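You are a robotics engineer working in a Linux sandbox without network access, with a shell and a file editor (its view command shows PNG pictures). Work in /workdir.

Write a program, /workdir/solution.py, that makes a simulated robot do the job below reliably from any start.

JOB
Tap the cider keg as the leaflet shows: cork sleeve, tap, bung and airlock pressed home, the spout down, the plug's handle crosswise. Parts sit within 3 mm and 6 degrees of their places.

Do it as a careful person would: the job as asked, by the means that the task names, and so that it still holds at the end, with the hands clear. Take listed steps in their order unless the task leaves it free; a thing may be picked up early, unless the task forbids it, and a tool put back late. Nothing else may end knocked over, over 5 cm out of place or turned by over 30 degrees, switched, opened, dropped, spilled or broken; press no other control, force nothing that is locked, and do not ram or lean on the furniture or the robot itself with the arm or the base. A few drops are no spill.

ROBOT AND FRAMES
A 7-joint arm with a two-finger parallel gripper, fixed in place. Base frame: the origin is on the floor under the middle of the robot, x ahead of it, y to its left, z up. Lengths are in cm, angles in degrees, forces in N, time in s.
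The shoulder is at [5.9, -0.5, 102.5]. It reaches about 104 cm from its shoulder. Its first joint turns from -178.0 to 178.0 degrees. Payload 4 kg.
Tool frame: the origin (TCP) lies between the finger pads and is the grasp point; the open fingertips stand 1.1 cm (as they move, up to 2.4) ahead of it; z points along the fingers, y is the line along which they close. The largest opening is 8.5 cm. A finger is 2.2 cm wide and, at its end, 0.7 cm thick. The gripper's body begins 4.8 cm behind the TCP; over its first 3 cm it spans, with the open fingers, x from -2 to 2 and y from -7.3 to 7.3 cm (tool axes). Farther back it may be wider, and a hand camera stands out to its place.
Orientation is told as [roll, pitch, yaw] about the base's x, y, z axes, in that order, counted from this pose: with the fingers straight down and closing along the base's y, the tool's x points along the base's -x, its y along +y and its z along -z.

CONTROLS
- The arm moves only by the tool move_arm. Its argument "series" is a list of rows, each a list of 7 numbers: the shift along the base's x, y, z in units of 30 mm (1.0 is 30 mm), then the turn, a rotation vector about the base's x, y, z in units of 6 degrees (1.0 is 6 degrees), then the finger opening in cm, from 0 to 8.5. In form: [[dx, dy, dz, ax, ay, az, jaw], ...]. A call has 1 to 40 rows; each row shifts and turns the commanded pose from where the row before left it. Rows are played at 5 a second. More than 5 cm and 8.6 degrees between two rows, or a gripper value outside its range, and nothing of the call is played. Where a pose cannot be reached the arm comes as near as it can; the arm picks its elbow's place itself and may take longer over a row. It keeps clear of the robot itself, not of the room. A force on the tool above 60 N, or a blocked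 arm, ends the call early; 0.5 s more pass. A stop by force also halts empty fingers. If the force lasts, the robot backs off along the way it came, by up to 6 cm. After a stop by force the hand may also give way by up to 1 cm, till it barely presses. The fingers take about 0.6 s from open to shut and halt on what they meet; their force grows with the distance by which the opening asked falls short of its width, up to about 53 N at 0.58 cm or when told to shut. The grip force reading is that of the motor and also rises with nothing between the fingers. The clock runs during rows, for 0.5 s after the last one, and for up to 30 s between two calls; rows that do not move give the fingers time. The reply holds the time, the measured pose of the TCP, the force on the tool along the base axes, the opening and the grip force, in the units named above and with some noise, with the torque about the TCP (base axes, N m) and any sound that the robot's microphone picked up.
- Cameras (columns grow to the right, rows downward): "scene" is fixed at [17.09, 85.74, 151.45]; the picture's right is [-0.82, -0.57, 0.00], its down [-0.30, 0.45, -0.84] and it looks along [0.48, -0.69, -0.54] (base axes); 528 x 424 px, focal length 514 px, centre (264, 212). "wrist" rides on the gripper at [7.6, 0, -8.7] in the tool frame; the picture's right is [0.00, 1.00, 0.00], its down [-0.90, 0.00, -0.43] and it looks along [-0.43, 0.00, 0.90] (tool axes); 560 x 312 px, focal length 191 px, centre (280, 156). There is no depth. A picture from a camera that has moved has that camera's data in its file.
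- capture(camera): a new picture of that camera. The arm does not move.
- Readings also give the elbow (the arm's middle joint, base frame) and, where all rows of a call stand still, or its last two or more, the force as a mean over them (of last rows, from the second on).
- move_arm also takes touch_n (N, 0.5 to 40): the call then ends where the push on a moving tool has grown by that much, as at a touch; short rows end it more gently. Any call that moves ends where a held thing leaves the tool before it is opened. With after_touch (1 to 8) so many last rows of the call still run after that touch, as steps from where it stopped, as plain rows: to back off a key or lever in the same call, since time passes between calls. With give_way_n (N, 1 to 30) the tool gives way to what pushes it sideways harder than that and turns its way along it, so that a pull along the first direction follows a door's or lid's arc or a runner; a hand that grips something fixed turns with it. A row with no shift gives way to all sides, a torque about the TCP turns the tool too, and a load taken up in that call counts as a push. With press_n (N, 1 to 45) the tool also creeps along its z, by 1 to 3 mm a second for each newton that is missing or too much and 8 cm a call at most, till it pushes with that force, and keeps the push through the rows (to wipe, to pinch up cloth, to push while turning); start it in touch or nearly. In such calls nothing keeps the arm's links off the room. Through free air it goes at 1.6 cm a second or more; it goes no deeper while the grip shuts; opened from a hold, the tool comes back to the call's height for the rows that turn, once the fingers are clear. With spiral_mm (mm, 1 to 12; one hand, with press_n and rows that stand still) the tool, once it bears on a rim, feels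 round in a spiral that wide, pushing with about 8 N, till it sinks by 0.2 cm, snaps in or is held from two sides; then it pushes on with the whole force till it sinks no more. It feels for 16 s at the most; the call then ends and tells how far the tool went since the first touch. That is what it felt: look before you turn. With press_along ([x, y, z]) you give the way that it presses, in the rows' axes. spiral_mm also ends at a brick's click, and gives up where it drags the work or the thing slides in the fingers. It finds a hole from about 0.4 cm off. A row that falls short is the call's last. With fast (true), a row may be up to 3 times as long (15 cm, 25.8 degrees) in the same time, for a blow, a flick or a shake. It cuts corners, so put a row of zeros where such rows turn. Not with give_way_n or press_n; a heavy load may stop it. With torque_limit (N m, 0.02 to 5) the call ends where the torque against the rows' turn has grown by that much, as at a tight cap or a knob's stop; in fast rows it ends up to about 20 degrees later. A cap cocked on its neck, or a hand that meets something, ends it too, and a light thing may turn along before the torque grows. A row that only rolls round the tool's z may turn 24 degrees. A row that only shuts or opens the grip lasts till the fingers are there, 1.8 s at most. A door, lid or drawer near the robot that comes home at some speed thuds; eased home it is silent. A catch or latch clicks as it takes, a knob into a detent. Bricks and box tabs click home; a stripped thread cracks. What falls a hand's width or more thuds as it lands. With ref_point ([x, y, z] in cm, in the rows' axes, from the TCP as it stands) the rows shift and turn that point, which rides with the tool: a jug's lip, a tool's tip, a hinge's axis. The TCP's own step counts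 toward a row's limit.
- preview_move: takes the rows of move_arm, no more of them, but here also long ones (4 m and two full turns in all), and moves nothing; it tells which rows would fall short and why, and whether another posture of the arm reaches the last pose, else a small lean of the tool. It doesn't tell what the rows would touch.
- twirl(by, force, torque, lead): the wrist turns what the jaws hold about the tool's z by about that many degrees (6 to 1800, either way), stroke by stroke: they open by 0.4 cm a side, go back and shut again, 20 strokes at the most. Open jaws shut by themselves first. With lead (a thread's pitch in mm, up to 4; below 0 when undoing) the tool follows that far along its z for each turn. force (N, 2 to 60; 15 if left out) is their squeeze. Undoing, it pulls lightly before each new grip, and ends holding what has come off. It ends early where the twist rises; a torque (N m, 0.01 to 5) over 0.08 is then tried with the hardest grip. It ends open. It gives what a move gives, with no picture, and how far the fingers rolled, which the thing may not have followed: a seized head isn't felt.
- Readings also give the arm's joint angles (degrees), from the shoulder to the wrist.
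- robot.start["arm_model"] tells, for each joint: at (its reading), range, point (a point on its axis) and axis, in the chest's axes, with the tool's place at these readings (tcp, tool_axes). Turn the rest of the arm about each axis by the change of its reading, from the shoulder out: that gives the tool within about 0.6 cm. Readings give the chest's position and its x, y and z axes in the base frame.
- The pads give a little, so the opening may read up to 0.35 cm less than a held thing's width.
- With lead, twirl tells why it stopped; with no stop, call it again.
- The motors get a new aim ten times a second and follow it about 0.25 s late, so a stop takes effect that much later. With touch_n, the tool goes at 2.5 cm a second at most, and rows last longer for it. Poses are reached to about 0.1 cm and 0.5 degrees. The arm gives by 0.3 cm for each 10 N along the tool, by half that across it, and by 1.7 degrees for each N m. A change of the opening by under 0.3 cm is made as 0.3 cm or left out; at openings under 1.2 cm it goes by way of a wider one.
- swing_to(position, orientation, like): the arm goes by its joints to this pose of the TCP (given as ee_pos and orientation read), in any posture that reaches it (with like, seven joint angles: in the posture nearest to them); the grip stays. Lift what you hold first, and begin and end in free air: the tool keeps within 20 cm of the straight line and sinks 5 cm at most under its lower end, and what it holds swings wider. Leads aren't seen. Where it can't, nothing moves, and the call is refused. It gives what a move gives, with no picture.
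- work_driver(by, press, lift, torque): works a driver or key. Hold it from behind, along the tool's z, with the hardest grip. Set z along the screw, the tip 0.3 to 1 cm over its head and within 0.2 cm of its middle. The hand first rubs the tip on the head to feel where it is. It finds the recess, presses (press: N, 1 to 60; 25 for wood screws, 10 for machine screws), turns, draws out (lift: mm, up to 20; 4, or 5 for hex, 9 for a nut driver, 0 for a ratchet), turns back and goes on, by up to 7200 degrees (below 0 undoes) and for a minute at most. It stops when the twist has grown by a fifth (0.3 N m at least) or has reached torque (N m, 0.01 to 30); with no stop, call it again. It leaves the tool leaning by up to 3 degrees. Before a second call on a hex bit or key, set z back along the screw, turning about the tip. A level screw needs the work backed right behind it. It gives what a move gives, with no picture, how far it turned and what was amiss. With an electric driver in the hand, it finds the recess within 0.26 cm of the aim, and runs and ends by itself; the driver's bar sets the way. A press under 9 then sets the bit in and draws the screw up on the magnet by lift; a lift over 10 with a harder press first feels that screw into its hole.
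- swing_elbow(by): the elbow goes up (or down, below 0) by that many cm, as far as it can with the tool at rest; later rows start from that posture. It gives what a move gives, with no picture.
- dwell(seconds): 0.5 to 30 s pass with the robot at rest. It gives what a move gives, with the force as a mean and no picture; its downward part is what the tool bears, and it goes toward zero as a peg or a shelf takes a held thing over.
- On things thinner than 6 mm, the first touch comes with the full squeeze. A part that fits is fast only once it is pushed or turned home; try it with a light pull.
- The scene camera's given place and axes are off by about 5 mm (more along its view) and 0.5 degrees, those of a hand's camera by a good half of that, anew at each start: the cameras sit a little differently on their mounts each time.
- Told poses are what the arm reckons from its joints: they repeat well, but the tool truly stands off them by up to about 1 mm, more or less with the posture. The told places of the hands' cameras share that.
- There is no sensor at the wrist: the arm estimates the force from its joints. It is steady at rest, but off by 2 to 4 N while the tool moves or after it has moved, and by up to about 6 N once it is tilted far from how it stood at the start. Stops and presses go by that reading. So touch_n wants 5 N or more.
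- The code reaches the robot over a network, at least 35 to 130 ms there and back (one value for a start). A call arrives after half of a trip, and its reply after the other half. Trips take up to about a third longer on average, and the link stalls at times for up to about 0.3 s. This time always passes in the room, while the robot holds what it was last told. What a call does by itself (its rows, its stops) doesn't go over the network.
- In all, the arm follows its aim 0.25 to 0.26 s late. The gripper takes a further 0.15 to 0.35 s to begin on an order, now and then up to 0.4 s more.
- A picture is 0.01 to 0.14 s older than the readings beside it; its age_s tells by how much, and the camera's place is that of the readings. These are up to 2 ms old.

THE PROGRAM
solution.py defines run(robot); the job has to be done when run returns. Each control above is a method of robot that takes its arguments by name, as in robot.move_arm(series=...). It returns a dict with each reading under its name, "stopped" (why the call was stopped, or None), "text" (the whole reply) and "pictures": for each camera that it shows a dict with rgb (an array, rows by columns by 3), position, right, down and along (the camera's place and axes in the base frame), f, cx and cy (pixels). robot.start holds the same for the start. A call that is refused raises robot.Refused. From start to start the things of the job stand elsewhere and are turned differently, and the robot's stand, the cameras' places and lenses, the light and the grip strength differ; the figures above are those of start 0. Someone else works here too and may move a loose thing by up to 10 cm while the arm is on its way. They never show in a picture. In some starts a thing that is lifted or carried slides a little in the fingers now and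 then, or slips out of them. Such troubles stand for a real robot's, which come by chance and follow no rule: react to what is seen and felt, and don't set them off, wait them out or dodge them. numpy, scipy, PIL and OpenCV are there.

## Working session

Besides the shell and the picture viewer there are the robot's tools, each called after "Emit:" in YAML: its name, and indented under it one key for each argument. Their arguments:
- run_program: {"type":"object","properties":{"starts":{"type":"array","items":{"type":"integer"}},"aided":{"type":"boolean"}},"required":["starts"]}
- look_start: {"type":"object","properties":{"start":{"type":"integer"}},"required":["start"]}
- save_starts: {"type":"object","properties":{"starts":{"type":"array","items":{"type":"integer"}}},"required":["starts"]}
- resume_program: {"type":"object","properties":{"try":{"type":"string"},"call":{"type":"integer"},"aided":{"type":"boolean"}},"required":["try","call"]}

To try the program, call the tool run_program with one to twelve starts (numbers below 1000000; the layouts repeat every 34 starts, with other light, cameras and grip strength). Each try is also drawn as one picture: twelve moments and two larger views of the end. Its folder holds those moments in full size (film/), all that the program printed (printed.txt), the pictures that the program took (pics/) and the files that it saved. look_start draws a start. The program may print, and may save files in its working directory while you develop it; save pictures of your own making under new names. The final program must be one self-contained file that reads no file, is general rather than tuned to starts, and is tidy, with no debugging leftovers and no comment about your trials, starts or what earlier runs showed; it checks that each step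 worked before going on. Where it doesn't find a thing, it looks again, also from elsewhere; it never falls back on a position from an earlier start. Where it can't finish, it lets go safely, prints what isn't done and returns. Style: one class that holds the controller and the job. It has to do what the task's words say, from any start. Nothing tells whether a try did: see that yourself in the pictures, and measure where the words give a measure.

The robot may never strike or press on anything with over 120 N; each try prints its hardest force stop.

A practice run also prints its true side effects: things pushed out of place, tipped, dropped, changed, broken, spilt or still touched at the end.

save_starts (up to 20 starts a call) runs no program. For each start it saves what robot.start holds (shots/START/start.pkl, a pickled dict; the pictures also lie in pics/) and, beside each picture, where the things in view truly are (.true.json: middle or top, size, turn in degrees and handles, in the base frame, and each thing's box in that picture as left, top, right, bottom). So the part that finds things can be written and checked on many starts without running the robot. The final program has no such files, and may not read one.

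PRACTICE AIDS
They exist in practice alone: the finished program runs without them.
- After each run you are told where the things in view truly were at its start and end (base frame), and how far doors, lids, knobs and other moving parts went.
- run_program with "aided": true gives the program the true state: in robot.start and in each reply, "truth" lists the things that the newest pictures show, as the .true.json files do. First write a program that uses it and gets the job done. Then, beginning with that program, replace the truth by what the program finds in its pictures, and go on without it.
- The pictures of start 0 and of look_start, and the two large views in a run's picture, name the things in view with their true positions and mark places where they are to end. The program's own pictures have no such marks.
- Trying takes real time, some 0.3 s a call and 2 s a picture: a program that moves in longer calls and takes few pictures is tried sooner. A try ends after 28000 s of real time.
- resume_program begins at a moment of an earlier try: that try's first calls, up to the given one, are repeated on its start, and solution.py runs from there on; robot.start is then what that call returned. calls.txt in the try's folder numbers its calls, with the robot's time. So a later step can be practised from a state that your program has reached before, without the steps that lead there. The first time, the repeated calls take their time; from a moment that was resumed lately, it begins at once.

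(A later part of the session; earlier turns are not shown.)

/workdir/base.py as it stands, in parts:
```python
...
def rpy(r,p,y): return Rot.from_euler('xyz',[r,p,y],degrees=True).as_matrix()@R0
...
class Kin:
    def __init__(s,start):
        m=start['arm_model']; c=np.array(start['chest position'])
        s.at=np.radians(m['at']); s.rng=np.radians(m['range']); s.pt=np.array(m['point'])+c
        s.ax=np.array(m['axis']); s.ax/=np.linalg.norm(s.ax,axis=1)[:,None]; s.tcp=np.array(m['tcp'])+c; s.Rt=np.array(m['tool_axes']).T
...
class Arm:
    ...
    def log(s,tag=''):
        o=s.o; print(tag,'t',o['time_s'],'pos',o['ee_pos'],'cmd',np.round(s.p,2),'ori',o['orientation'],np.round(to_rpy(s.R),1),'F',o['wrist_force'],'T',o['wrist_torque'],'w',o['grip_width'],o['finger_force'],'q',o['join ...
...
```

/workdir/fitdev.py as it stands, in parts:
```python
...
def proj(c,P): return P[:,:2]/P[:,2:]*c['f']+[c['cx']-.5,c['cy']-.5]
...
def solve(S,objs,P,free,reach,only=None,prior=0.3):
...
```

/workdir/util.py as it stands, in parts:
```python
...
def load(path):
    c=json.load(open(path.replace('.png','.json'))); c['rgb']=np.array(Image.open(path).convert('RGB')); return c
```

```bash
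mkdir -p /workdir/src && cd /workdir && cat > src/a_geometry.py <<'EOF'
"""Taps the cider keg: cork sleeve, tap, plug, bung and airlock, in the leaflet's order.

Lengths are in cm, forces in N and angles in radians unless said otherwise. A pose is a 4 x 4 matrix.
A part's own frame has its origin at the shoulder that seats, with z pointing out of the hole.
"""
from itertools import product
from types import SimpleNamespace as Record

import cv2
import numpy as np
from scipy.spatial import ConvexHull
from scipy.spatial.transform import Rotation

X, Y, Z = np.eye(3)
DEG = np.pi / 180
TABLE = 74.0
FINGERS_DOWN = np.diag([-1.0, 1.0, -1.0])
WIDE_OPEN = 8.5


# ---------------------------------------------------------------- poses

def norm(v):
    return np.linalg.norm(v, axis=-1)


def unit(v):
    return v / np.maximum(norm(v), 1e-9)[..., None]


def pose(turn=np.eye(3), at=(0, 0, 0)):
    turn, at = np.asarray(turn, float), np.asarray(at, float)
    out = np.zeros(np.broadcast_shapes(turn.shape[:-2], at.shape[:-1]) + (4, 4))
    out[..., :3, :3], out[..., :3, 3], out[..., 3, 3] = turn, at, 1
    return out


def shift(by):
    return pose(at=by)


def spin(axis, angle):
    vectors = np.asarray(angle, float)[..., None] * axis
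    turns = Rotation.from_rotvec(vectors.reshape(-1, 3)).as_matrix()
    return pose(turns.reshape(vectors.shape + (3,)))


def facing(z, y):
    """The turn that has this z axis, and its y axis as near to the given one as can be."""
    x = unit(np.cross(y, z))
    z = np.broadcast_to(unit(np.asarray(z, float)), x.shape)
    return pose(np.stack([x, np.cross(z, x), z], -1))


def twist(step):
    return pose(Rotation.from_rotvec(step[3:]).as_matrix(), step[:3])


def inverse(T):
    return np.linalg.inv(T)


def apply(T, points):
    return np.asarray(points, float) @ np.swapaxes(T[..., :3, :3], -1, -2) + (
        T[:3, 3] if T.ndim == 2 else T[..., None, :3, 3])


def turn_between(start, goal):
    return Rotation.from_matrix(goal[..., :3, :3] @ np.swapaxes(start[..., :3, :3], -1, -2)).as_rotvec()


def circle(count):
    return np.arange(count) * 2 * np.pi / count


def heading(angle):
    return np.stack([np.cos(angle), np.sin(angle), np.zeros_like(angle)], -1)


def grid(*axes):
    return np.stack(np.meshgrid(*axes, indexing="ij"), -1).reshape(-1, len(axes)).astype(float)


# ---------------------------------------------------------------- shapes

def box(x, y, z):
    return grid(x, y, z)


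def lathe(*profile, sides=24):
    """Corners of a body of revolution about z, from (radius, height) pairs."""
    return np.vstack([radius * heading(circle(sides)) + height * Z for radius, height in profile])


def solid(*corners, colour=None):
    """The convex hull of the corners, with its planes and the two planes that meet in each edge."""
    corners = np.vstack(corners)
    hull = ConvexHull(corners)
    face, side = np.nonzero(hull.neighbors > np.arange(len(hull.neighbors))[:, None])
    left, right = hull.equations[face], hull.equations[hull.neighbors[face, side]]
    bend = (left[:, :3] * right[:, :3]).sum(1)
    real = bend < 0.99999
    ends = np.stack([hull.simplices[face, (side + 1) % 3], hull.simplices[face, (side + 2) % 3]], 1)
    return Record(corners=corners[hull.vertices], faces=corners[hull.simplices], edges=corners[ends[real]],
                  left=left[real], right=right[real], sharp=bend[real] < 0.4,
                  planes=np.unique(hull.equations.round(5), axis=0), colour=colour)


def skin(body, pitch):
    """Points all over a solid's surface, about a pitch apart; corners and edges come first."""
    count = int(np.ptp(body.corners, axis=0).max() / pitch * 2) + 2
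    shares = grid(*[np.linspace(0, 1, count)] * 2)
    shares = np.column_stack([shares, 1 - shares.sum(1)])[shares.sum(1) <= 1]
    along = np.linspace(0, 1, count)[:, None, None]
    points = np.vstack([body.corners, *(along * body.edges[:, 0] + (1 - along) * body.edges[:, 1]),
                        *(shares @ body.faces)])
    return points[np.unique(np.round(points / pitch), axis=0, return_index=True)[1]]


def ring(place, radius, radial=False):
    """A circle marked on a surface: its line segments and the surface's normal at each."""
    out = heading(circle(32)) @ place[:3, :3].T
    points = place[:3, 3] + radius * out
    return np.stack([points, np.roll(points, -1, 0)], 1), out if radial else np.tile(place[:3, 2], (32, 1))


def model(solids, marks=(), bulk=None, **more):
    """Solids and marks are what a camera sees of a thing, its bulk is what the hand keeps clear of."""
    corners = np.vstack([body.corners for body in solids])
    middle = (corners.min(0) + corners.max(0)) / 2
    bulk = bulk or solids
    pitch = max(0.5, norm(corners - middle).max() / 8)
    return Record(solids=solids, marks=marks, bulk=bulk, middle=middle, radius=norm(corners - middle).max(),
                  corners=corners, skin=np.vstack([skin(body, pitch) for body in bulk]), **more)


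def keg_model():
    """The keg on its cradle: origin on the table under the bung hole, x from the tap's head to the back."""
    def girth(x):
        return 8.32 - 1.31 * (x / 11) ** 2

    def staves(xs, sides):
        return apply(axis, lathe(*[(girth(x), x) for x in xs], sides=sides))

    axis = shift(13.5 * Z) @ facing(X, Z)
    cradle = [solid(box((x - 1.05, x + 1.05), (-7.96, 7.96), (0,)), box((x - 1.05, x + 1.05), (-6.27, 6.27), (8,)))
              for x in (-5, 5)]
    feet = [solid(box((x - 1.15, x + 1.15), (-9.95, 9.95), (0, 0.2))) for x in (-5, 5)]
    rim = lathe((6.2, -11), (7.05, -11), (6.2, -10), (7.25, -10), sides=16).reshape(4, 16, 3)
    chime = [solid(apply(axis, rim[:, [k - 1, k]].reshape(-1, 3))) for k in range(16)]
    marks = [ring(axis @ shift(side * x * Z), girth(x) + 0.05, radial=True)
             for x in (4.19, 5.81, 8.98, 10.61) for side in (-1, 1)]
    marks += [ring(TAP_HOLE, 1.17), ring(TAP_HOLE, 1.79), ring(shift(21.72 * Z), 1.47)]
    return model([solid(staves(np.linspace(-11, 11, 11), 48), colour="wood")] + cradle + feet, marks,
                 [solid(staves((-10.4, -7, -3, 0, 3, 7, 11), 20))] + chime + cradle + feet)


def board_model():
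    """The board that the tap and the sleeve lie on: origin on the table, x towards its rail."""
    blocks = [((-8, 8), (-10, 10), (0, 0.8)), ((3.17, 8), (-10, 10), (0, 3.38)),
              ((-4.29, -1.19), (-5.27, -2.73), (0.8, 3.2))]
    holes = [ring(shift((5.57, y, 3.38)), radius) for y, radius in ((-7, 0.63), (0, 1.52), (7, 0.52))]
    return model([solid(box(*block), colour="blue") for block in blocks], holes)


def leaflet_model():
    """The leaflet on its stand: origin on the table under the middle of its lower edge, x to its back."""
    sheet = apply(shift(0.2 * Z) @ spin(Y, -62 * DEG), box((0, 29.4), (-21.2, 21.2), (-0.3, 0)))
    return model([solid(sheet, colour="paper")], bulk=[solid(sheet, box((0, 20), (-21.2, 21.2), (0,)))])


def tap_solids():
    bends = ((0, 5.81, 0), (0, 6.97, 10), (-0.48, 7.5, 50), (-1.2, 7.73, 82), (-2.3, 7.97, 90))
    discs = [apply(shift((0, y, z)) @ spin(X, angle * DEG), lathe((0.79, 0), sides=16)) for y, z, angle in bends]
    pieces = [lathe((0.53, -2.6), (0.73, -2.3), (0.73, 0)), lathe((1.16, 0), (1.26, 0.3), (1.11, 1.05)),
              lathe((1.14, 1.05), (1.14, 2.2)), box((-1.31, 1.31), (-1.4, 1.4), (2.2, 5.8))]
    return [solid(piece, colour="wood") for piece in pieces + [np.vstack(discs[k:k + 2]) for k in range(4)]]


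def plug_solids():
    handle = np.vstack([box((-1.72, 1.72), (-0.54, 0.54), (0.86, 2.34)), box((-1.95, 1.95), (-0.31, 0.31), (0.86, 2.34)),
                        box((-1.72, 1.72), (-0.31, 0.31), (0.63, 2.57))])
    pieces = [lathe((0.38, -2.53), (0.53, -2.23), (0.53, 0)), lathe((0.91, 0), (0.91, 0.37)),
              lathe((0.6, 0.37), (0.6, 0.63)), handle]
    return [solid(piece, colour="walnut") for piece in pieces]


def stopper(nose, head, bore, **more):
    """A stepped stopper with a bore; nose and head are each (radius, length, chamfer)."""
    (r0, l0, c0), (r1, l1, c1) = nose, head
    solids = [solid(lathe((r0 - c0, -l0), (r0, c0 - l0), (r0, 0), sides=32), colour="wood"),
              solid(lathe((r1, 0), (r1, l1 - c1), (r1 - c1, l1), sides=32), colour="wood")]
    marks = [ring(shift(l1 * Z), bore), ring(shift(-l0 * Z) @ spin(X, np.pi), bore)]
    return model(solids, marks, nose=l0, back=l1, holds=[(None, 2 * r1, 0.0, l1 - c1)], **more)


def airlock_solids():
    white = [lathe((0.38, -1.96), (0.53, -1.56), (0.53, 0)), lathe((0.9, 0), (0.9, 0.42)),
             lathe((0.9, 0.42), (1.64, 1.05), (1.64, 4.42), sides=32)]
    cap = lathe((1.67, 4.42), (1.67, 5.29), (1.52, 5.44), sides=32)
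    return [solid(piece, colour="white") for piece in white] + [solid(cap, colour="red")]


# A part goes into its host at "seat", given in the host's frame; "rolls" are its right turns about its own
# axis (None: any). "nose" is the length that goes in and "back" the height of the face that can be pressed.
# Each of its "holds" is (the roll of the closing line or None for any, width, from height, to height).
TAP_HOLE = shift((-10.4, 0, 10)) @ facing(-X, Z)
PLUG_HOLE = shift((0, 1.4, 4.0)) @ facing(Y, Z)
MODELS = {
    "keg": keg_model(),
    "board": board_model(),
    "leaflet": leaflet_model(),
    "sleeve": stopper((1.21, 1.8, 0.12), (1.61, 2.0, 0.1), 0.69, host="keg", seat=TAP_HOLE, rolls=None),
    "tap": model(tap_solids(), [ring(PLUG_HOLE, 0.6)], host="sleeve", seat=shift(2.0 * Z), rolls=(0,),
                 nose=2.6, back=5.8, holds=[(0, 2.62, 2.2, 5.8), (np.pi / 2, 2.8, 2.2, 5.8)]),
    "plug": model(plug_solids(), host="tap", seat=PLUG_HOLE, rolls=(0, np.pi), nose=2.53, back=2.57,
                  holds=[(0, 3.95, 0.86, 2.34), (np.pi / 2, 1.08, 0.86, 2.34)]),
    "bung": stopper((1.45, 1.6, 0.19), (2.0, 1.8, 0.17), 0.48, host="keg", seat=shift(21.8 * Z), rolls=None),
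    "airlock": model(airlock_solids(), host="bung", seat=shift(1.8 * Z), rolls=None, nose=1.96, back=5.44,
                     holds=[(None, 3.3, 1.05, 5.3)]),
}
FIXTURES = ("keg", "board", "leaflet")
PARTS = ("sleeve", "tap", "plug", "bung", "airlock")


def fingertip(jaw):
    """How far ahead of the TCP the fingertips stand at this opening."""
    return np.sqrt(5.75 ** 2 - (jaw / 2 - 0.57) ** 2) - 3.33


def finger_solids(jaw):
    tip, half, knuckle = fingertip(jaw), jaw / 2, 6.2 + 0.08 * jaw
    pieces = [
        [box((-1.1, 1.1), (half, half + 0.75), (tip - 3.8, tip))],
        [box((-0.8, 0.8), (half + 0.5, half + 1.25), (tip - 1.9,)),
         box((-1.4, 1.4), (half + 0.2, half + 3.1), (tip - 5.7, tip - 4.6))],
        [box((-1.95, 1.95), (half + 0.1, half + 1.4), (tip - 5.1, tip - 3.9)), box((-1.95, 1.95), (0.7, 2), (-8.4, -7.2))],
        [box((-1.4, 1.4), (half + 1.8, half + 3.1), (tip - 5.7, tip - 4.6)),
         box((-1.4, 1.4), (knuckle - 1.5, knuckle), (tip - 10.2 + 0.14 * (WIDE_OPEN - jaw), tip - 8.2)),
         box((-1.4, 1.4), (3,), (-9.2,))],
    ]
    return [solid(np.vstack(piece) * (1, side, 1)) for piece in pieces for side in (-1, 1)]


PALM = solid(box((-2.6, 2.6), (-3.2, 3.2), (-6.1,)), lathe((4.0, -8.5), (4.0, -14), sides=12))
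WRIST = [solid(lathe((4.7, -13), (4.7, -31), sides=12)),
         solid(apply(shift((7.6, 0, -8.7)) @ spin(Y, -25.4 * DEG), box((-2.3, 2.3), (-2.3, 2.3), (-2.6, 0.2)))),
         solid(box((3, 9), (-1.5, 1.5), (-14.5, -11))),
         solid(box((3, 7.8), (-4.7, 4.7), (-19, -14.2))),
         solid(box((-6, -3), (-1.5, 1.5), (-13.5, -9.5)))]
EOF
cat > /tmp/hand_overlay.py <<'EOF'
import sys; sys.path.insert(0,'/workdir/src'); sys.path.insert(0,'/workdir')
from a_geometry import *
import pickle, util, base
ims=[]
for n in (2,3,6,8,9,14,18,27,29,31,33,28):
    s=pickle.load(open(f'/workdir/shots/{n}/start.pkl','rb')); c=s['pictures']['scene']
    T=pose(base.rpy(*s['orientation']),s['ee_pos']); k=4
    im=cv2.resize(c['rgb'],None,fx=k,fy=k,interpolation=cv2.INTER_CUBIC)
    for b in finger_solids(8.5)+[PALM]+WRIST:
        uv=util.proj(c,apply(T,b.corners))*k
        cv2.polylines(im,[cv2.convexHull(uv.astype(np.int32))],True,(0,255,255),1)
    m=util.proj(c,apply(T,[0,0,-9]))*k
    ims.append(cv2.getRectSubPix(im,(480,600),tuple(map(float,m))))
cv2.imwrite('/tmp/o.png',np.vstack([np.hstack(ims[j:j+4]) for j in range(0,12,4)])[...,::-1])
for k,m in MODELS.items(): print(k,len(m.skin),m.radius,[len(b.planes) for b in m.bulk])
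EOF
time python3 /tmp/hand_overlay.py
```

```text
keg 774 15.995408716253548 [122, 6, 6, 6, 6, 6, 6, 6, 6, 6, 6, 6, 6, 6, 6, 6, 6, 6, 6, 6, 6]
board 295 12.917279125264733 [6, 6, 6]
leaflet 433 25.798304207835056 [7]
sleeve 260 2.4269528219559606 [66, 66]
tap 315 5.973683955483416 [50, 50, 26, 6, 34, 34, 34, 34]
plug 215 3.091439794011845 [50, 26, 26, 26]
bung 356 2.5181143738917027 [66, 66]
airlock 448 4.000049999687504 [50, 26, 66, 66]
real	0m0.727s
user	0m0.779s
sys	0m0.095s
```

View /tmp/o.png

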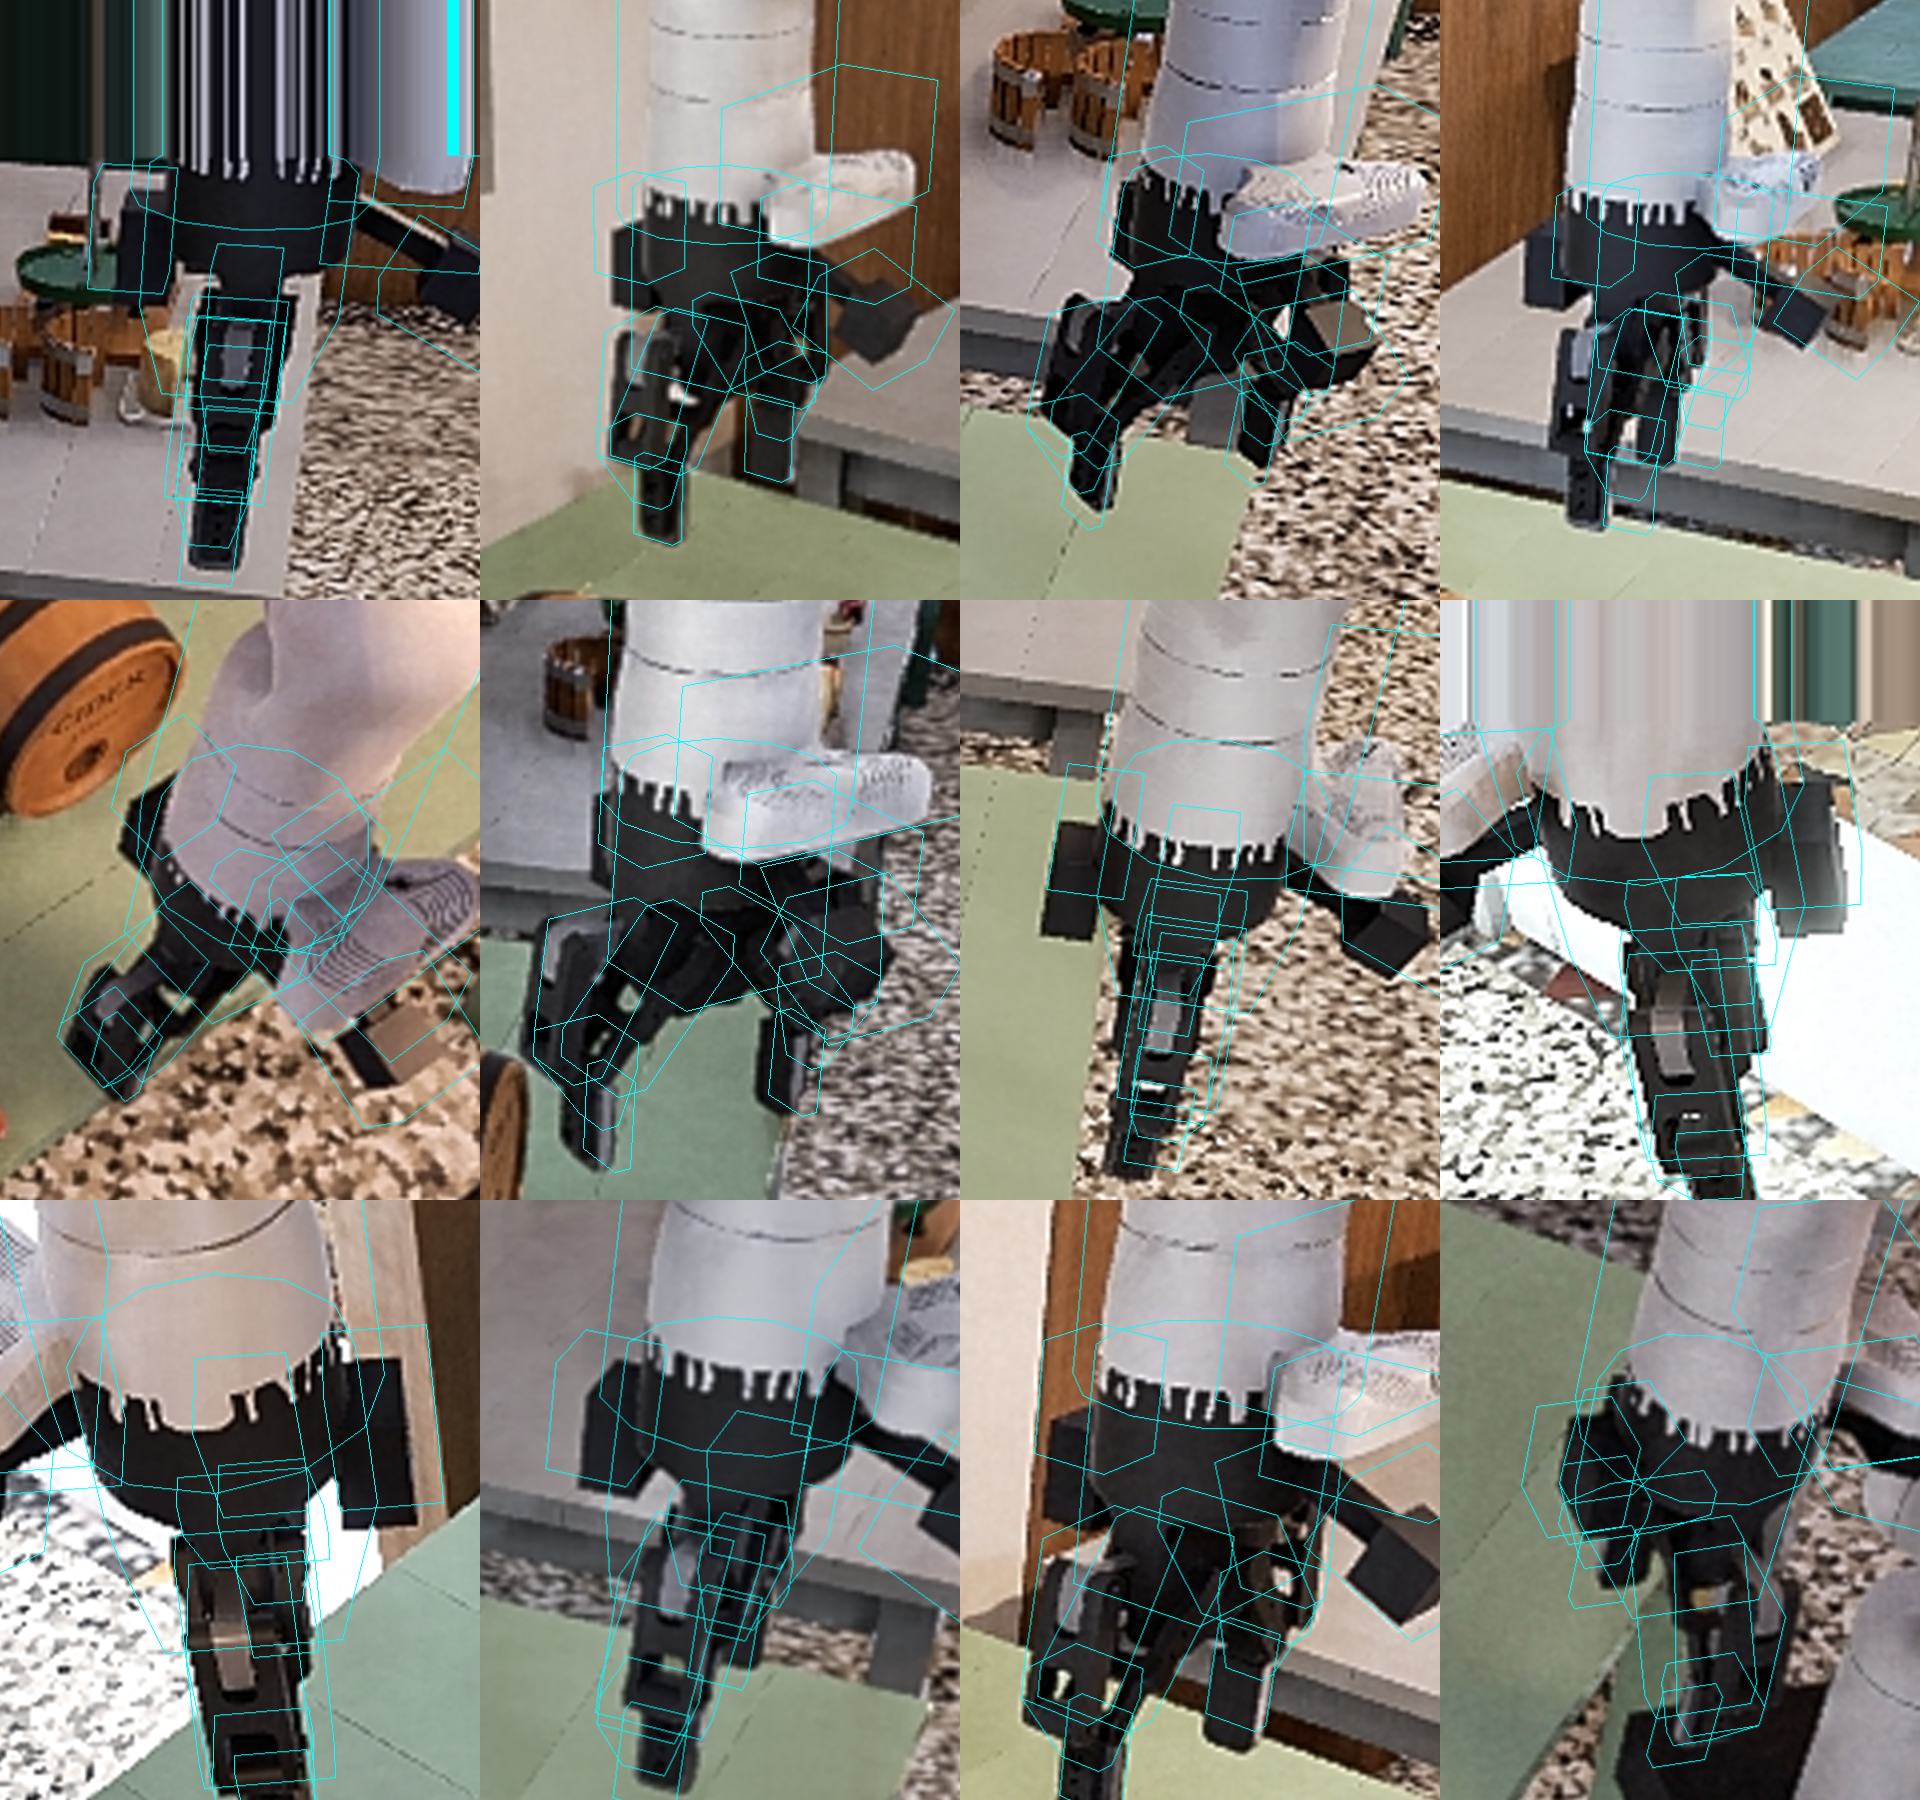

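```bash
cd /workdir && python3 - <<'EOF'
s=open('src/a_geometry.py').read()
i=s.index('PALM = ')
s=s[:i]+'''CAMERA = shift((7.6, 0, -8.7)) @ spin(Y, -25.4 * DEG) @ spin(Z, np.pi / 2)
PALM = solid(box((-2.2, 2.2), (-3.2, 3.2), (-6.1,)), lathe((3.9, -9), (4.0, -14), sides=12))
WRIST = [solid(lathe((4.4, -13), (4.7, -31), sides=12)),
         solid(apply(CAMERA, box((-2.3, 2.3), (-1.7, 1.7), (-2.7, 0.2)))),
         solid(box((3,), (-1.2, 1.2), (-13.5, -11.5)), box((8.5,), (-1.2, 1.2), (-11.5, -10))),
         solid(box((3, 7.5), (-4.7, 4.7), (-17.5, -13.8))),
         solid(box((-5.7, -3), (-1.5, 1.5), (-13, -8.5)))]
'''
open('src/a_geometry.py','w').write(s)
EOF
cat > src/b_vision.py <<'EOF'


# ---------------------------------------------------------------- pictures

def colour_maps(rgb):
    """For each material, how surely each pixel shows it (-1 to 1), judged against the green table top."""
    logs = np.log(cv2.GaussianBlur(rgb.astype(np.float32), (0, 0), 0.6) + 6)
    red, light, blue = logs[..., 0] - logs[..., 1], logs[..., 1], logs[..., 2] - logs[..., 1]
    table = (red + blue < -0.1) & (red < 0.2) & (blue < 0) & (light > 3.8)
    for spread in (0.15, 0.08, 0.08):
        if table.sum() > 500:
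            middle = [np.median(channel[table]) for channel in (red, blue, light)]
            table = (np.hypot(red - middle[0], blue - middle[1]) < spread) & (light > 3.8)
    if table.sum() > 500:
        red, blue, light = (channel - np.median(channel[table]) for channel in (red, blue, light))

    def all_of(*tests):
        return np.clip(np.minimum.reduce(tests), -1, 1).astype(np.float32)

    green = all_of((0.11 - np.abs(red)) / 0.04, (0.15 - np.abs(blue)) / 0.05, (0.16 - red - blue) / 0.06,
                   (light + 1.2) / 0.2)
    return {
        "table": green,
        "paper": -green,
        "wood": all_of((red - 0.17) / 0.06, (0.95 - red) / 0.2, (red - blue - 0.25) / 0.1, (light + 1.4) / 0.3),
        "walnut": all_of((red - 0.2) / 0.08, (red - blue - 0.15) / 0.1, (-0.35 - light) / 0.2),
        "white": all_of((red + blue - 0.13) / 0.06, (0.35 - red) / 0.1, (blue - 0.02) / 0.05, (light + 0.7) / 0.2),
        "red": all_of((red - 0.75) / 0.15, (blue + 0.1) / 0.15),
        "blue": all_of((blue - red - 0.13) / 0.08, (-0.4 - light) / 0.2),
    }


def new_view(camera, picture, tool, jaw):
    axes = facing(np.array(picture["along"], float), np.array(picture["down"], float))
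    rgb = np.asarray(picture["rgb"])
    return Record(camera=camera, told=shift(picture["position"]) @ axes, f=picture["f"], size=rgb.shape[1::-1],
                  centre=np.array([picture["cx"], picture["cy"]]) - 0.5, colours=colour_maps(rgb),
                  tones=cv2.GaussianBlur(np.sqrt(rgb.astype(np.float32) * 128), (0, 0), 0.6), tool=tool,
                  hand=finger_solids(jaw) + [PALM] + (WRIST if camera == "scene" else []))


def project(view, points):
    """Pixels of points in the camera's frame; what is behind the camera lands outside the picture."""
    ahead = points[..., 2:] > 0.5
    return np.where(ahead, points[..., :2] / np.where(ahead, points[..., 2:], 1) * view.f + view.centre, -1e3)


def sample(image, pixels, method=cv2.INTER_LINEAR):
    pixels = pixels.astype(np.float32)
    return cv2.remap(image, pixels[..., 0], pixels[..., 1], method)


def blocked(body, place, eye, points, grow):
    """Which points a solid, grown by so much, hides from the eye."""
    local = inverse(place)
    eye, planes = apply(local, eye), body.planes
    rate = (apply(local, points) - eye) @ planes[:, :3].T
    with np.errstate(divide="ignore", invalid="ignore"):
        crossing = (grow - planes[:, 3] - planes[:, :3] @ eye) / rate
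    enter, leave = np.where(rate < 0, crossing, -9).max(1), np.where(rate > 0, crossing, 9).min(1)
    return (enter < leave) & (enter < 1) & (leave > 0)


def silhouette(view, eye, placed_solids):
    """The pixels that these solids cover."""
    mask = np.zeros(view.size[::-1], np.uint8)
    along = np.linspace(0, 1, 12)[:, None, None]
    for body, place in placed_solids:
        points = apply(inverse(eye) @ place, np.vstack(along * body.edges[:, 0] + (1 - along) * body.edges[:, 1]))
        pixels = project(view, points[points[:, 2] > 1])
        if len(pixels) > 2:
            cv2.fillConvexPoly(mask, cv2.convexHull(np.round(pixels).astype(np.int32)), 1)
    return cv2.dilate(mask, np.ones((3, 3), np.uint8)) > 0


# ---------------------------------------------------------------- finding shapes by their colour

def stencils(shape, turns, sight, cells=26):
    """A square of probe points across a line of sight, and for each colour and turn of the shape the
    weights that compare the probes inside its outline with those just outside."""
    across = facing(sight, Y + 0.37 * X)[:3, :2]
    cell = 2.5 * shape.radius / cells
    probes = (grid(np.arange(cells), np.arange(cells))[:, ::-1] - (cells - 1) / 2) * cell @ across.T
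    colours = sorted({body.colour for body in shape.solids if body.colour})
    weights = {colour: np.zeros((len(turns), cells * cells), np.float32) for colour in colours}
    for k, turn in enumerate(turns[:, :3, :3]):
        paint = np.zeros((cells, cells), np.uint8)
        turned = [((body.corners - shape.middle) @ turn.T, body.colour) for body in shape.solids]
        for corners, colour in sorted(turned, key=lambda item: -item[0].mean(0) @ sight):
            flat = corners @ across / (1 + corners @ sight / (sight @ sight))[:, None] / cell + (cells - 1) / 2
            middle = flat.mean(0)
            flat = flat - 0.5 * unit(flat - middle)
            cv2.fillConvexPoly(paint, cv2.convexHull(np.round(flat * 16).astype(np.int32)),
                               colours.index(colour) + 1 if colour else 9, shift=4)
        for number, colour in enumerate(colours, 1):
            inside = (paint == number).astype(np.uint8)
            around = (cv2.dilate(inside, np.ones((5, 5), np.uint8)) > inside) & (paint != 9)
            weights[colour][k] = (inside / max(inside.sum(), 25) - around / max(around.sum(), 25)).ravel()
    return probes, {colour: w / (2 * len(colours)) for colour, w in weights.items()}


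def colour_match(shape, turns, middles, sights):
    """How well (-1 to 1) the shape shows for each turn and each place of its middle. A sight is a view,
    its camera's pose and the mask of the pixels that count."""
    score, counted = 0, 0.3
    for view, eye, valid in sights:
        probes, weights = stencils(shape, turns, middles.mean(0) - eye[:3, 3])
        local = inverse(eye)
        pixels = project(view, apply(local, middles)[:, None] + probes @ local[:3, :3].T)
        seen = sample(valid, pixels)
        for colour, weight in weights.items():
            score = score + weight @ (sample(view.colours[colour], pixels) * seen).T
            counted = counted + np.abs(weight) @ seen.T
    return score / counted


def colour_peaks(colour, size, places, sights, count):
    """The places at which the views agree best on a patch of this colour and size."""
    total, counted = np.zeros(len(places)), 0.5
    for view, eye, valid in sights:
        points = apply(inverse(eye), places)
        blur = max(1.0, 0.25 * size * view.f / np.median(norm(points)))
        maps = cv2.GaussianBlur(np.dstack([(view.colours[colour] + 1) / 2 * valid, valid]), (0, 0), blur)
        found = np.vstack([sample(maps, pixels[None])[0] for pixels in np.array_split(project(view, points), 8)])
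        total, counted = total + found[:, 0], counted + found[:, 1]
    strength, peaks = total / counted, []
    while len(peaks) < count and strength.max() > 0.15:
        peaks.append(places[strength.argmax()])
        strength[norm(places[:, :2] - peaks[-1][:2]) < size] = 0
    return peaks


# ---------------------------------------------------------------- fitting shapes to edges

def contour(shape, eye, gap):
    """Points, about this angle apart, on the lines of a shape that an eye in its frame sees, and their tangents."""
    lines, on_solid = [], 0
    for body in shape.solids:
        left, right = (planes[:, :3] @ eye + planes[:, 3] > 0 for planes in (body.left, body.right))
        lines.append(body.edges[(left != right) | (left & right & body.sharp)])
        on_solid += len(lines[-1])
    for segments, normals in shape.marks:
        lines.append(segments[(unit(eye - segments[:, 0]) * normals).sum(1) > 0.25])
    start, end = np.vstack(lines).swapaxes(0, 1)
    lengths = norm(unit(start - eye) - unit(end - eye)) / gap
    reached = np.cumsum(lengths)
    steps = np.arange(0.5, reached[-1])
    line = np.searchsorted(reached, steps)
    points = end[line] + ((reached[line] - steps) / lengths[line])[:, None] * (start - end)[line]
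    visible = np.ones(len(points), bool)
    for body in shape.solids:
        visible &= (line >= on_solid) | ~blocked(body, np.eye(4), eye, points, -0.04)
    return points[visible], unit(end - start)[line][visible]


def nearest_edges(view, pixels, normals, reach):
    """How far along its normal each pixel is from an edge of the picture, and how clear that edge is (0 to 1)."""
    steps = np.arange(-reach - 1.5, reach + 1.6, 0.5)
    line = pixels[:, None] + steps[:, None] * normals[:, None]
    aside = (normals[:, ::-1] * (1, -1))[:, None]
    tones = sum(sample(view.tones, line + k * aside, cv2.INTER_CUBIC) for k in (-1, 0, 1)) / 3
    slope = norm(tones[:, 2:] - tones[:, :-2])
    before, here, after, steps = slope[:, :-2], slope[:, 1:-1], slope[:, 2:], steps[2:-2]
    merit = np.where((here >= after) & (here > before), np.minimum(here, 40) * np.exp(-1.4 * (steps / reach) ** 2), 0)
    best = np.arange(len(merit)), merit.argmax(1)
    before, here, after = before[best], here[best], after[best]
    offset = steps[best[1]] + np.clip(0.25 * (before - after) / np.minimum(before - 2 * here + after, -1e-6), -0.5, 0.5)
    return offset, np.clip((here - 4) / 16, 0, 1) * (merit[best] > 0)


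def edge_errors(view, eye, name, places, reach):
    """Compares a thing's lines with a picture's edges: the errors in pixels, their weights, and how they
    change with a small motion of the thing (in its frame) and of the camera (in its frame)."""
    shape, relative = MODELS[name], inverse(eye) @ places[name]
    points, tangents = contour(shape, inverse(relative)[:3, 3], (2.5 if name in PARTS else 5) / view.f)
    pixels = project(view, apply(relative, points))
    keep = ((pixels > reach + 3) & (pixels < np.array(view.size) - reach - 4)).all(1)
    others = [(body, place, 0.05) for other, place in places.items() if other != name for body in MODELS[other].bulk]
    for body, place, grow in others + [(body, view.tool, 0.15) for body in view.hand]:
        if keep.any():
            keep[keep] = ~blocked(body, place, eye[:3, 3], apply(places[name], points[keep]), grow)
    if keep.sum() < 3:
        return None
    points, pixels = points[keep], pixels[keep]
    seen = apply(relative, points)
    across = np.cross(seen, tangents[keep] @ relative[:3, :3].T)
    across /= np.maximum(norm(across[:, :2]), 1e-9)[:, None]
    offset, weight = nearest_edges(view, pixels, across[:, :2], reach)
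    gain = across * view.f / seen[:, 2:]
    own = gain @ relative[:3, :3]
    return Record(offset=offset, weight=weight, pixels=pixels,
                  by_thing=np.hstack([own, np.cross(points - shape.middle, own)]),
                  by_camera=-np.hstack([gain, np.cross(seen, gain)]))


def fit_edges(views, places, mounts, slack, reaches):
    """Moves things and camera mounts till the things' lines lie on the pictures' edges.

    slack gives, for each thing or camera to be fitted, a 6 x n matrix of the motions that are likely.
    Returns the new places and mounts, and for each thing the share of its lines that found an edge."""
    start, now = {**places, **mounts}, {**places, **mounts}
    ends = np.cumsum([0] + [motions.shape[1] for motions in slack.values()])
    columns = {name: slice(a, b) for name, a, b in zip(slack, ends, ends[1:])}
    amounts, support = np.zeros(ends[-1]), {}
    for reach in reaches:
        rows, errors, weights, owners = [np.zeros((0, ends[-1]))], [[]], [[]], []
        for view, name in product(views, [name for name in slack if name in places]):
            found = edge_errors(view, view.told @ now[view.camera], name, {key: now[key] for key in places}, reach)
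            if found:
                rows.append(np.zeros((len(found.offset), ends[-1])))
                rows[-1][:, columns[name]] = found.by_thing @ slack[name]
                if view.camera in slack:
                    rows[-1][:, columns[view.camera]] = found.by_camera @ slack[view.camera]
                errors.append(found.offset)
                weights.append(found.weight)
                owners += [name] * len(found.offset)
        rows, errors, weights = np.vstack(rows), np.concatenate(errors), np.concatenate(weights)
        step = np.zeros(ends[-1])
        for _ in range(8):
            trust = weights / (1 + ((errors - rows @ step) / (0.25 * reach)) ** 2) / (0.4 * reach) ** 2
            step = np.linalg.solve(rows.T * trust @ rows + np.eye(ends[-1]), rows.T @ (trust * errors) - amounts)
        amounts += step
        hits = np.minimum(2 * weights, 1) * (np.abs(errors - rows @ step) < 0.9)
        for name, motions in slack.items():
            middle = MODELS[name].middle if name in places else np.zeros(3)
            now[name] = start[name] @ shift(middle) @ twist(motions @ amounts[columns[name]]) @ shift(-middle)
            mine = [owner == name for owner in owners]
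            support[name] = hits[mine].sum() / (sum(mine) + 5)
    return {name: now[name] for name in places}, {name: now[name] for name in mounts}, support


def freedom(shifts, turns, axes=np.eye(3)):
    """Likely motions: so many cm along, and so many degrees about, each of the axes."""
    return np.kron(np.eye(2), axes) * np.r_[np.broadcast_to(shifts, 3), np.broadcast_to(turns, 3) * DEG]
EOF
cat > /tmp/lib.py <<'EOF'
import glob,pickle,json,time,sys
src=''.join(open(f).read() for f in sorted(glob.glob('/workdir/src/[a-y]_*.py')))
open('/tmp/main.py','w').write(src)
sys.path.insert(0,'/tmp')
from main import *
np.set_printoptions(precision=2,suppress=True,linewidth=200)
def start(n): return pickle.load(open(f'/workdir/shots/{n}/start.pkl','rb'))
def toolpose(o): return pose(Rotation.from_euler('xyz',o['orientation'],degrees=True).as_matrix()@FINGERS_DOWN,o['ee_pos'])
def flat(T): return np.r_[T[:3,3],np.degrees(np.arctan2(T[1,0],T[0,0]))]
def drawfit(view,rgb,places,mounts,k=2,names=None):
    im=cv2.resize(rgb,None,fx=k,fy=k,interpolation=cv2.INTER_CUBIC)
    for name in names or places:
        f=edge_errors(view,view.told@mounts[view.camera],name,places,1.5)
        if f:
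            for p,o,w in zip(f.pixels,f.offset,f.weight): cv2.circle(im,tuple(np.round((p+.5)*k-.5).astype(int)),1,(0,255,255) if abs(o)<.9 and w>.3 else (255,0,255),-1)
    return im
def sheet(ims,out,cols):
    ims=list(ims)
    while len(ims)%cols: ims.append(ims[0]*0)
    cv2.imwrite(out,np.vstack([np.hstack(ims[j:j+cols]) for j in range(0,len(ims),cols)])[...,::-1])
EOF
cat > /tmp/t_scene.py <<'EOF'
from lib import *
I=dict(scene=np.eye(4),wrist=np.eye(4))
ims=[]
for n in range(34):
    s=start(n); t0=time.time()
    v=new_view('scene',s['pictures']['scene'],toolpose(s),8.5)
    places={}; out=[]
    for name in FIXTURES:
        shape=MODELS[name]; colour=shape.solids[0].colour
        valid=(~silhouette(v,v.told,[(b,T) for k,T in places.items() for b in MODELS[k].solids]+[(b,v.tool) for b in v.hand])).astype(np.float32)
        sights=[(v,v.told,valid)]
        z=TABLE+shape.middle[2]
        area=grid(np.arange(20,110,1.5),np.arange(-70,100,1.5),[z])
        peaks=colour_peaks(colour,shape.radius,area,sights,5) if name!='leaflet' else grid([-20,0,20],[-40,-20,0,20,40,60],[0])+[*places['keg'][:2,3],z]
        turns=spin(Z,circle(24)); res=[]
        off=grid(*[np.linspace(-.45,.45,13)*shape.radius]*2,[0])
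        for p in peaks:
            sc=colour_match(shape,turns,p+off,sights); i,j=np.unravel_index(sc.argmax(),sc.shape)
            res.append((sc.max(),shift(p+off[j])@turns[i]@shift(-shape.middle)))
        res.sort(key=lambda r:-r[0]); fin=[]
        for sc,T in res[:3]:
            P,_,sup=fit_edges([v],{**places,name:T},I,{name:freedom((3,3,0),(0,0,15))},(10,8,6,4,3,2))
            fin.append((sc+sup[name],sc,sup[name],P[name]))
        fin.sort(key=lambda r:-r[0]); places[name]=fin[0][3]
        out.append(f"{name} {flat(places[name])} "+' '.join('%.2f/%.2f'%f[1:3] for f in fin))
    print(n,'%.1f'%(time.time()-t0),' | '.join(out))
    ims.append(cv2.resize(drawfit(v,s['pictures']['scene']['rgb'],places,I,1),(330,265),interpolation=cv2.INTER_AREA))
sheet(ims,'/tmp/o.png',6)
EOF
cd /tmp && time python3 t_scene.py
```

```text
0 0.4 keg [67.96 -0.84 74.   -0.52] 0.57/0.85 0.53/0.86 0.33/0.36 | board [52.61 20.64 74.   -0.1 ] 0.55/0.86 0.35/0.48 0.41/0.30 | leaflet [81.69 38.88 74.    6.2 ] 0.46/0.57 0.43/0.29 0.39/0.30
1 0.4 keg [49.19 14.16 74.    0.11] 0.58/0.87 0.49/0.30 0.45/0.23 | board [36.73 40.03 74.   -5.18] 0.54/0.85 0.31/0.35 0.35/0.26 | leaflet [68.01 54.92 74.    6.19] 0.46/0.75 0.37/0.30 0.38/0.27
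2 0.4 keg [49.72 21.61 74.   -0.22] 0.57/0.83 0.37/0.23 0.34/0.16 | board [36.38 49.11 74.    3.61] 0.51/0.78 0.31/0.28 0.29/0.19 | leaflet [66.62 41.41 74.   -3.76] 0.44/0.59 0.30/0.47 0.37/0.32
3 0.4 keg [53.83  7.78 74.   -0.79] 0.61/0.82 0.51/0.83 0.35/0.24 | board [42.47 31.27 74.    2.73] 0.54/0.81 0.38/0.24 0.32/0.23 | leaflet [68.93 30.18 74.   17.16] 0.36/0.65 0.38/0.28 0.38/0.18
4 0.3 keg [58.52 19.5  74.   -0.87] 0.57/0.79 0.31/0.30 0.39/0.17 | board [56.6  48.12 74.   22.88] 0.50/0.75 0.36/0.44 | leaflet [ 78.54  56.97  74.   -12.9 ] 0.47/0.65 0.38/0.49 0.38/0.00
5 0.4 keg [48.59 29.08 74.   -0.56] 0.61/0.79 0.53/0.80 0.37/0.19 | board [35.96 55.66 74.   -6.52] 0.52/0.76 0.39/0.25 0.39/0.21 | leaflet [  61.19   59.84   74.   -178.74] 0.39/0.26 0.39/0.25 0.36/0.27
6 0.4 keg [65.23 25.38 74.   45.26] 0.56/0.92 0.40/0.92 0.30/0.21 | board [ 43.56  41.06  74.   141.12] 0.48/0.48 0.27/0.61 0.31/0.18 | leaflet [50.2  62.45 74.   32.12] 0.48/0.68 0.48/0.68 0.39/0.21
7 0.4 keg [49.83 12.44 74.    0.04] 0.59/0.90 0.52/0.89 0.38/0.23 | board [37.88 40.03 74.   -5.47] 0.50/0.82 0.36/0.40 0.32/0.37 | leaflet [ 68.75  38.03  74.   166.63] 0.43/0.34 0.41/0.28 0.39/0.29
8 0.4 keg [51.4   9.3  74.    0.69] 0.59/0.85 0.55/0.85 0.34/0.17 | board [  56.73  -62.     74.   -156.45] 0.36/0.45 0.39/0.32 0.30/0.35 | leaflet [33.61 31.75 74.   12.29] 0.42/0.24 0.39/0.22 0.38/0.20
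9 0.3 keg [58.32  8.48 74.   -0.53] 0.60/0.82 0.35/0.45 0.40/0.30 | board [48.76 32.79 74.   -2.96] 0.48/0.80 0.25/0.20 | leaflet [78.28 40.23 74.   12.67] 0.37/0.74 0.40/0.35 0.38/0.34
10 0.4 keg [70.72  6.19 74.   43.8 ] 0.58/0.73 0.31/0.44 0.32/0.20 | board [46.17 16.59 74.   44.76] 0.52/0.72 0.20/0.24 0.26/0.16 | leaflet [63.11 46.81 74.   48.09] 0.46/0.49 0.44/0.40 0.40/0.37
11 0.4 keg [47.58 13.25 74.   -1.03] 0.59/0.79 0.48/0.40 0.37/0.14 | board [41.87 38.77 74.   98.31] 0.49/0.44 0.42/0.33 0.21/0.19 | leaflet [ 64.44  58.8   74.   -18.41] 0.46/0.61 0.41/0.33 0.37/0.33
12 0.4 keg [47.83 24.94 74.   -1.1 ] 0.59/0.78 0.49/0.42 0.36/0.16 | board [37.76 49.48 74.    0.32] 0.51/0.64 0.35/0.32 0.30/0.33 | leaflet [60.48 64.13 74.   17.51] 0.41/0.63 0.35/0.24 0.34/0.00
13 0.4 keg [49.71 17.4  74.    0.46] 0.57/0.84 0.48/0.24 0.29/0.19 | board [39.18 39.29 74.   -5.7 ] 0.49/0.76 0.31/0.30 0.38/0.24 | leaflet [ 65.34  63.03  74.   -18.01] 0.56/0.65 0.40/0.19 0.37/0.00
14 0.4 keg [72.   20.17 74.   45.1 ] 0.59/0.77 0.42/0.77 0.35/0.21 | board [45.39 30.65 74.   39.68] 0.54/0.67 0.27/0.40 0.32/0.21 | leaflet [63.14 63.55 74.   45.39] 0.39/0.43 0.45/0.32 0.38/0.23
15 0.4 keg [ 63.94 -28.15  74.    -0.12] 0.59/0.87 0.40/0.24 0.32/0.21 | board [50.99 -2.54 74.   -2.81] 0.53/0.74 0.36/0.38 0.33/0.32 | leaflet [80.4   7.4  74.   -1.65] 0.40/0.71 0.39/0.00 0.39/0.00
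16 0.4 keg [56.43 26.9  74.   -0.24] 0.56/0.86 0.29/0.31 0.27/0.21 | board [48.21 51.33 74.    5.18] 0.52/0.84 0.38/0.85 0.35/0.36 | leaflet [ 74.63  56.55  74.   -16.73] 0.48/0.79 0.45/0.49 0.43/0.00
17 0.4 keg [53.16 12.26 74.   -0.87] 0.60/0.85 0.44/0.85 0.35/0.19 | board [37.23 37.87 74.   85.46] 0.46/0.43 0.32/0.30 | leaflet [73.19 49.8  74.   -6.9 ] 0.41/0.75 0.29/0.47 0.39/0.22
18 0.4 keg [ 70.05 -11.11  74.    -1.64] 0.56/0.71 0.33/0.37 0.30/0.20 | board [58.45 14.37 74.    0.91] 0.53/0.78 0.25/0.30 | leaflet [92.66 28.53 74.   -0.77] 0.45/0.69 0.39/0.37 0.30/0.25
19 0.4 keg [49.25 12.34 74.    0.01] 0.58/0.88 0.57/0.88 0.35/0.17 | board [48.28 41.06 74.    8.42] 0.54/0.86 0.50/0.86 0.34/0.29 | leaflet [69.75 46.67 74.    1.38] 0.41/0.66 0.31/0.29 0.33/0.26
20 0.4 keg [49.85 23.4  74.    0.21] 0.59/0.82 0.47/0.82 0.37/0.25 | board [ 37.73  47.62  74.   -10.57] 0.50/0.82 0.32/0.34 0.30/0.19 | leaflet [ 66.32  46.31  74.   -19.15] 0.43/0.49 0.43/0.25 0.38/0.24
21 0.4 keg [52.17 17.98 74.    0.44] 0.59/0.88 0.37/0.19 0.22/0.34 | board [41.55 43.19 74.    0.32] 0.57/0.79 0.47/0.79 0.38/0.30 | leaflet [75.66 43.92 74.   -3.54] 0.38/0.46 0.38/0.38 0.37/0.33
22 0.4 keg [50.07  6.85 74.   -0.11] 0.47/0.90 0.35/0.15 0.29/0.12 | board [37.48 28.22 74.    2.92] 0.46/0.85 0.43/0.85 0.33/0.33 | leaflet [69.54 16.87 74.   27.02] 0.35/0.29 0.36/0.26 0.36/0.20
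23 0.4 keg [48.85  7.48 74.    0.3 ] 0.57/0.85 0.48/0.85 0.35/0.18 | board [38.22 30.99 74.   97.95] 0.50/0.49 0.36/0.32 0.24/0.39 | leaflet [69.45 51.26 74.   -7.13] 0.43/0.35 0.36/0.28 0.31/0.31
24 0.4 keg [65.45 -8.66 74.    1.04] 0.59/0.84 0.39/0.25 0.34/0.17 | board [54.53 16.7  74.    0.35] 0.57/0.69 0.34/0.59 0.35/0.21 | leaflet [81.44 32.85 74.   -8.14] 0.48/0.72 0.37/0.22 0.38/0.00
25 0.4 keg [56.51 41.05 74.   44.99] 0.60/0.91 0.58/0.92 0.31/0.19 | board [33.47 58.62 74.   45.18] 0.57/0.84 0.25/0.31 0.26/0.11 | leaflet [41.5  77.72 74.   53.41] 0.43/0.65 0.40/0.63 0.36/0.32
26 0.4 keg [54.63 18.32 74.    0.2 ] 0.60/0.82 0.58/0.82 0.36/0.23 | board [41.8  43.05 74.   -6.71] 0.49/0.81 0.39/0.22 0.30/0.24 | leaflet [71.74 43.75 74.   13.12] 0.45/0.54 0.44/0.35 0.38/0.25
27 0.4 keg [72.09  4.77 74.   44.66] 0.57/0.89 0.49/0.28 0.35/0.17 | board [44.69 16.63 74.   45.93] 0.53/0.82 0.31/0.25 0.28/0.22 | leaflet [53.41 48.89 74.   31.83] 0.38/0.69 0.38/0.25 0.38/0.15
28 0.4 keg [ 49.6  -19.31  74.   135.35] 0.58/0.87 0.32/0.18 0.30/0.15 | board [ 65.43  -0.6   74.   -49.32] 0.56/0.75 0.28/0.39 0.25/0.31 | leaflet [ 36.32  35.89  74.   -45.02] 0.41/0.44 0.41/0.32 0.40/0.25
29 0.4 keg [71.07  4.49 74.   45.05] 0.53/0.34 0.52/0.34 0.40/0.11 | board [54.84 22.85 74.   51.04] 0.52/0.85 0.43/0.85 0.30/0.19 | leaflet [  41.96   -0.65   74.   -134.6 ] 0.37/0.45 0.38/0.27 0.36/0.22
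30 0.4 keg [50.5  17.35 74.    0.81] 0.60/0.86 0.53/0.54 0.40/0.28 | board [37.58 41.29 74.   -7.18] 0.51/0.75 0.34/0.28 0.37/0.18 | leaflet [68.38 45.4  74.   -9.76] 0.41/0.68 0.40/0.28 0.40/0.27
31 0.4 keg [49.06 17.03 74.    0.84] 0.57/0.84 0.48/0.42 0.54/0.19 | board [38.23 42.14 74.    0.35] 0.58/0.71 0.36/0.19 0.26/0.17 | leaflet [66.02 46.84 74.    8.57] 0.46/0.61 0.45/0.41 0.31/0.00
32 0.3 keg [55.36 13.62 74.   -0.03] 0.61/0.76 0.50/0.76 0.37/0.13 | board [45.75 35.59 74.    2.17] 0.45/0.76 0.32/0.22 0.18/0.22 | leaflet [73.19 44.23 74.    8.2 ] 0.44/0.66 0.45/0.41 0.37/0.24
33 0.4 keg [47.96 19.54 74.   -1.11] 0.59/0.71 0.48/0.31 0.30/0.15 | board [41.66 43.62 74.    0.09] 0.53/0.61 0.39/0.62 0.35/0.33 | leaflet [ 33.27 -43.8   74.    93.95] 0.37/0.40 0.37/0.36 0.37/0.32
real	0m14.165s
user	0m27.593s
sys	0m0.120s
```

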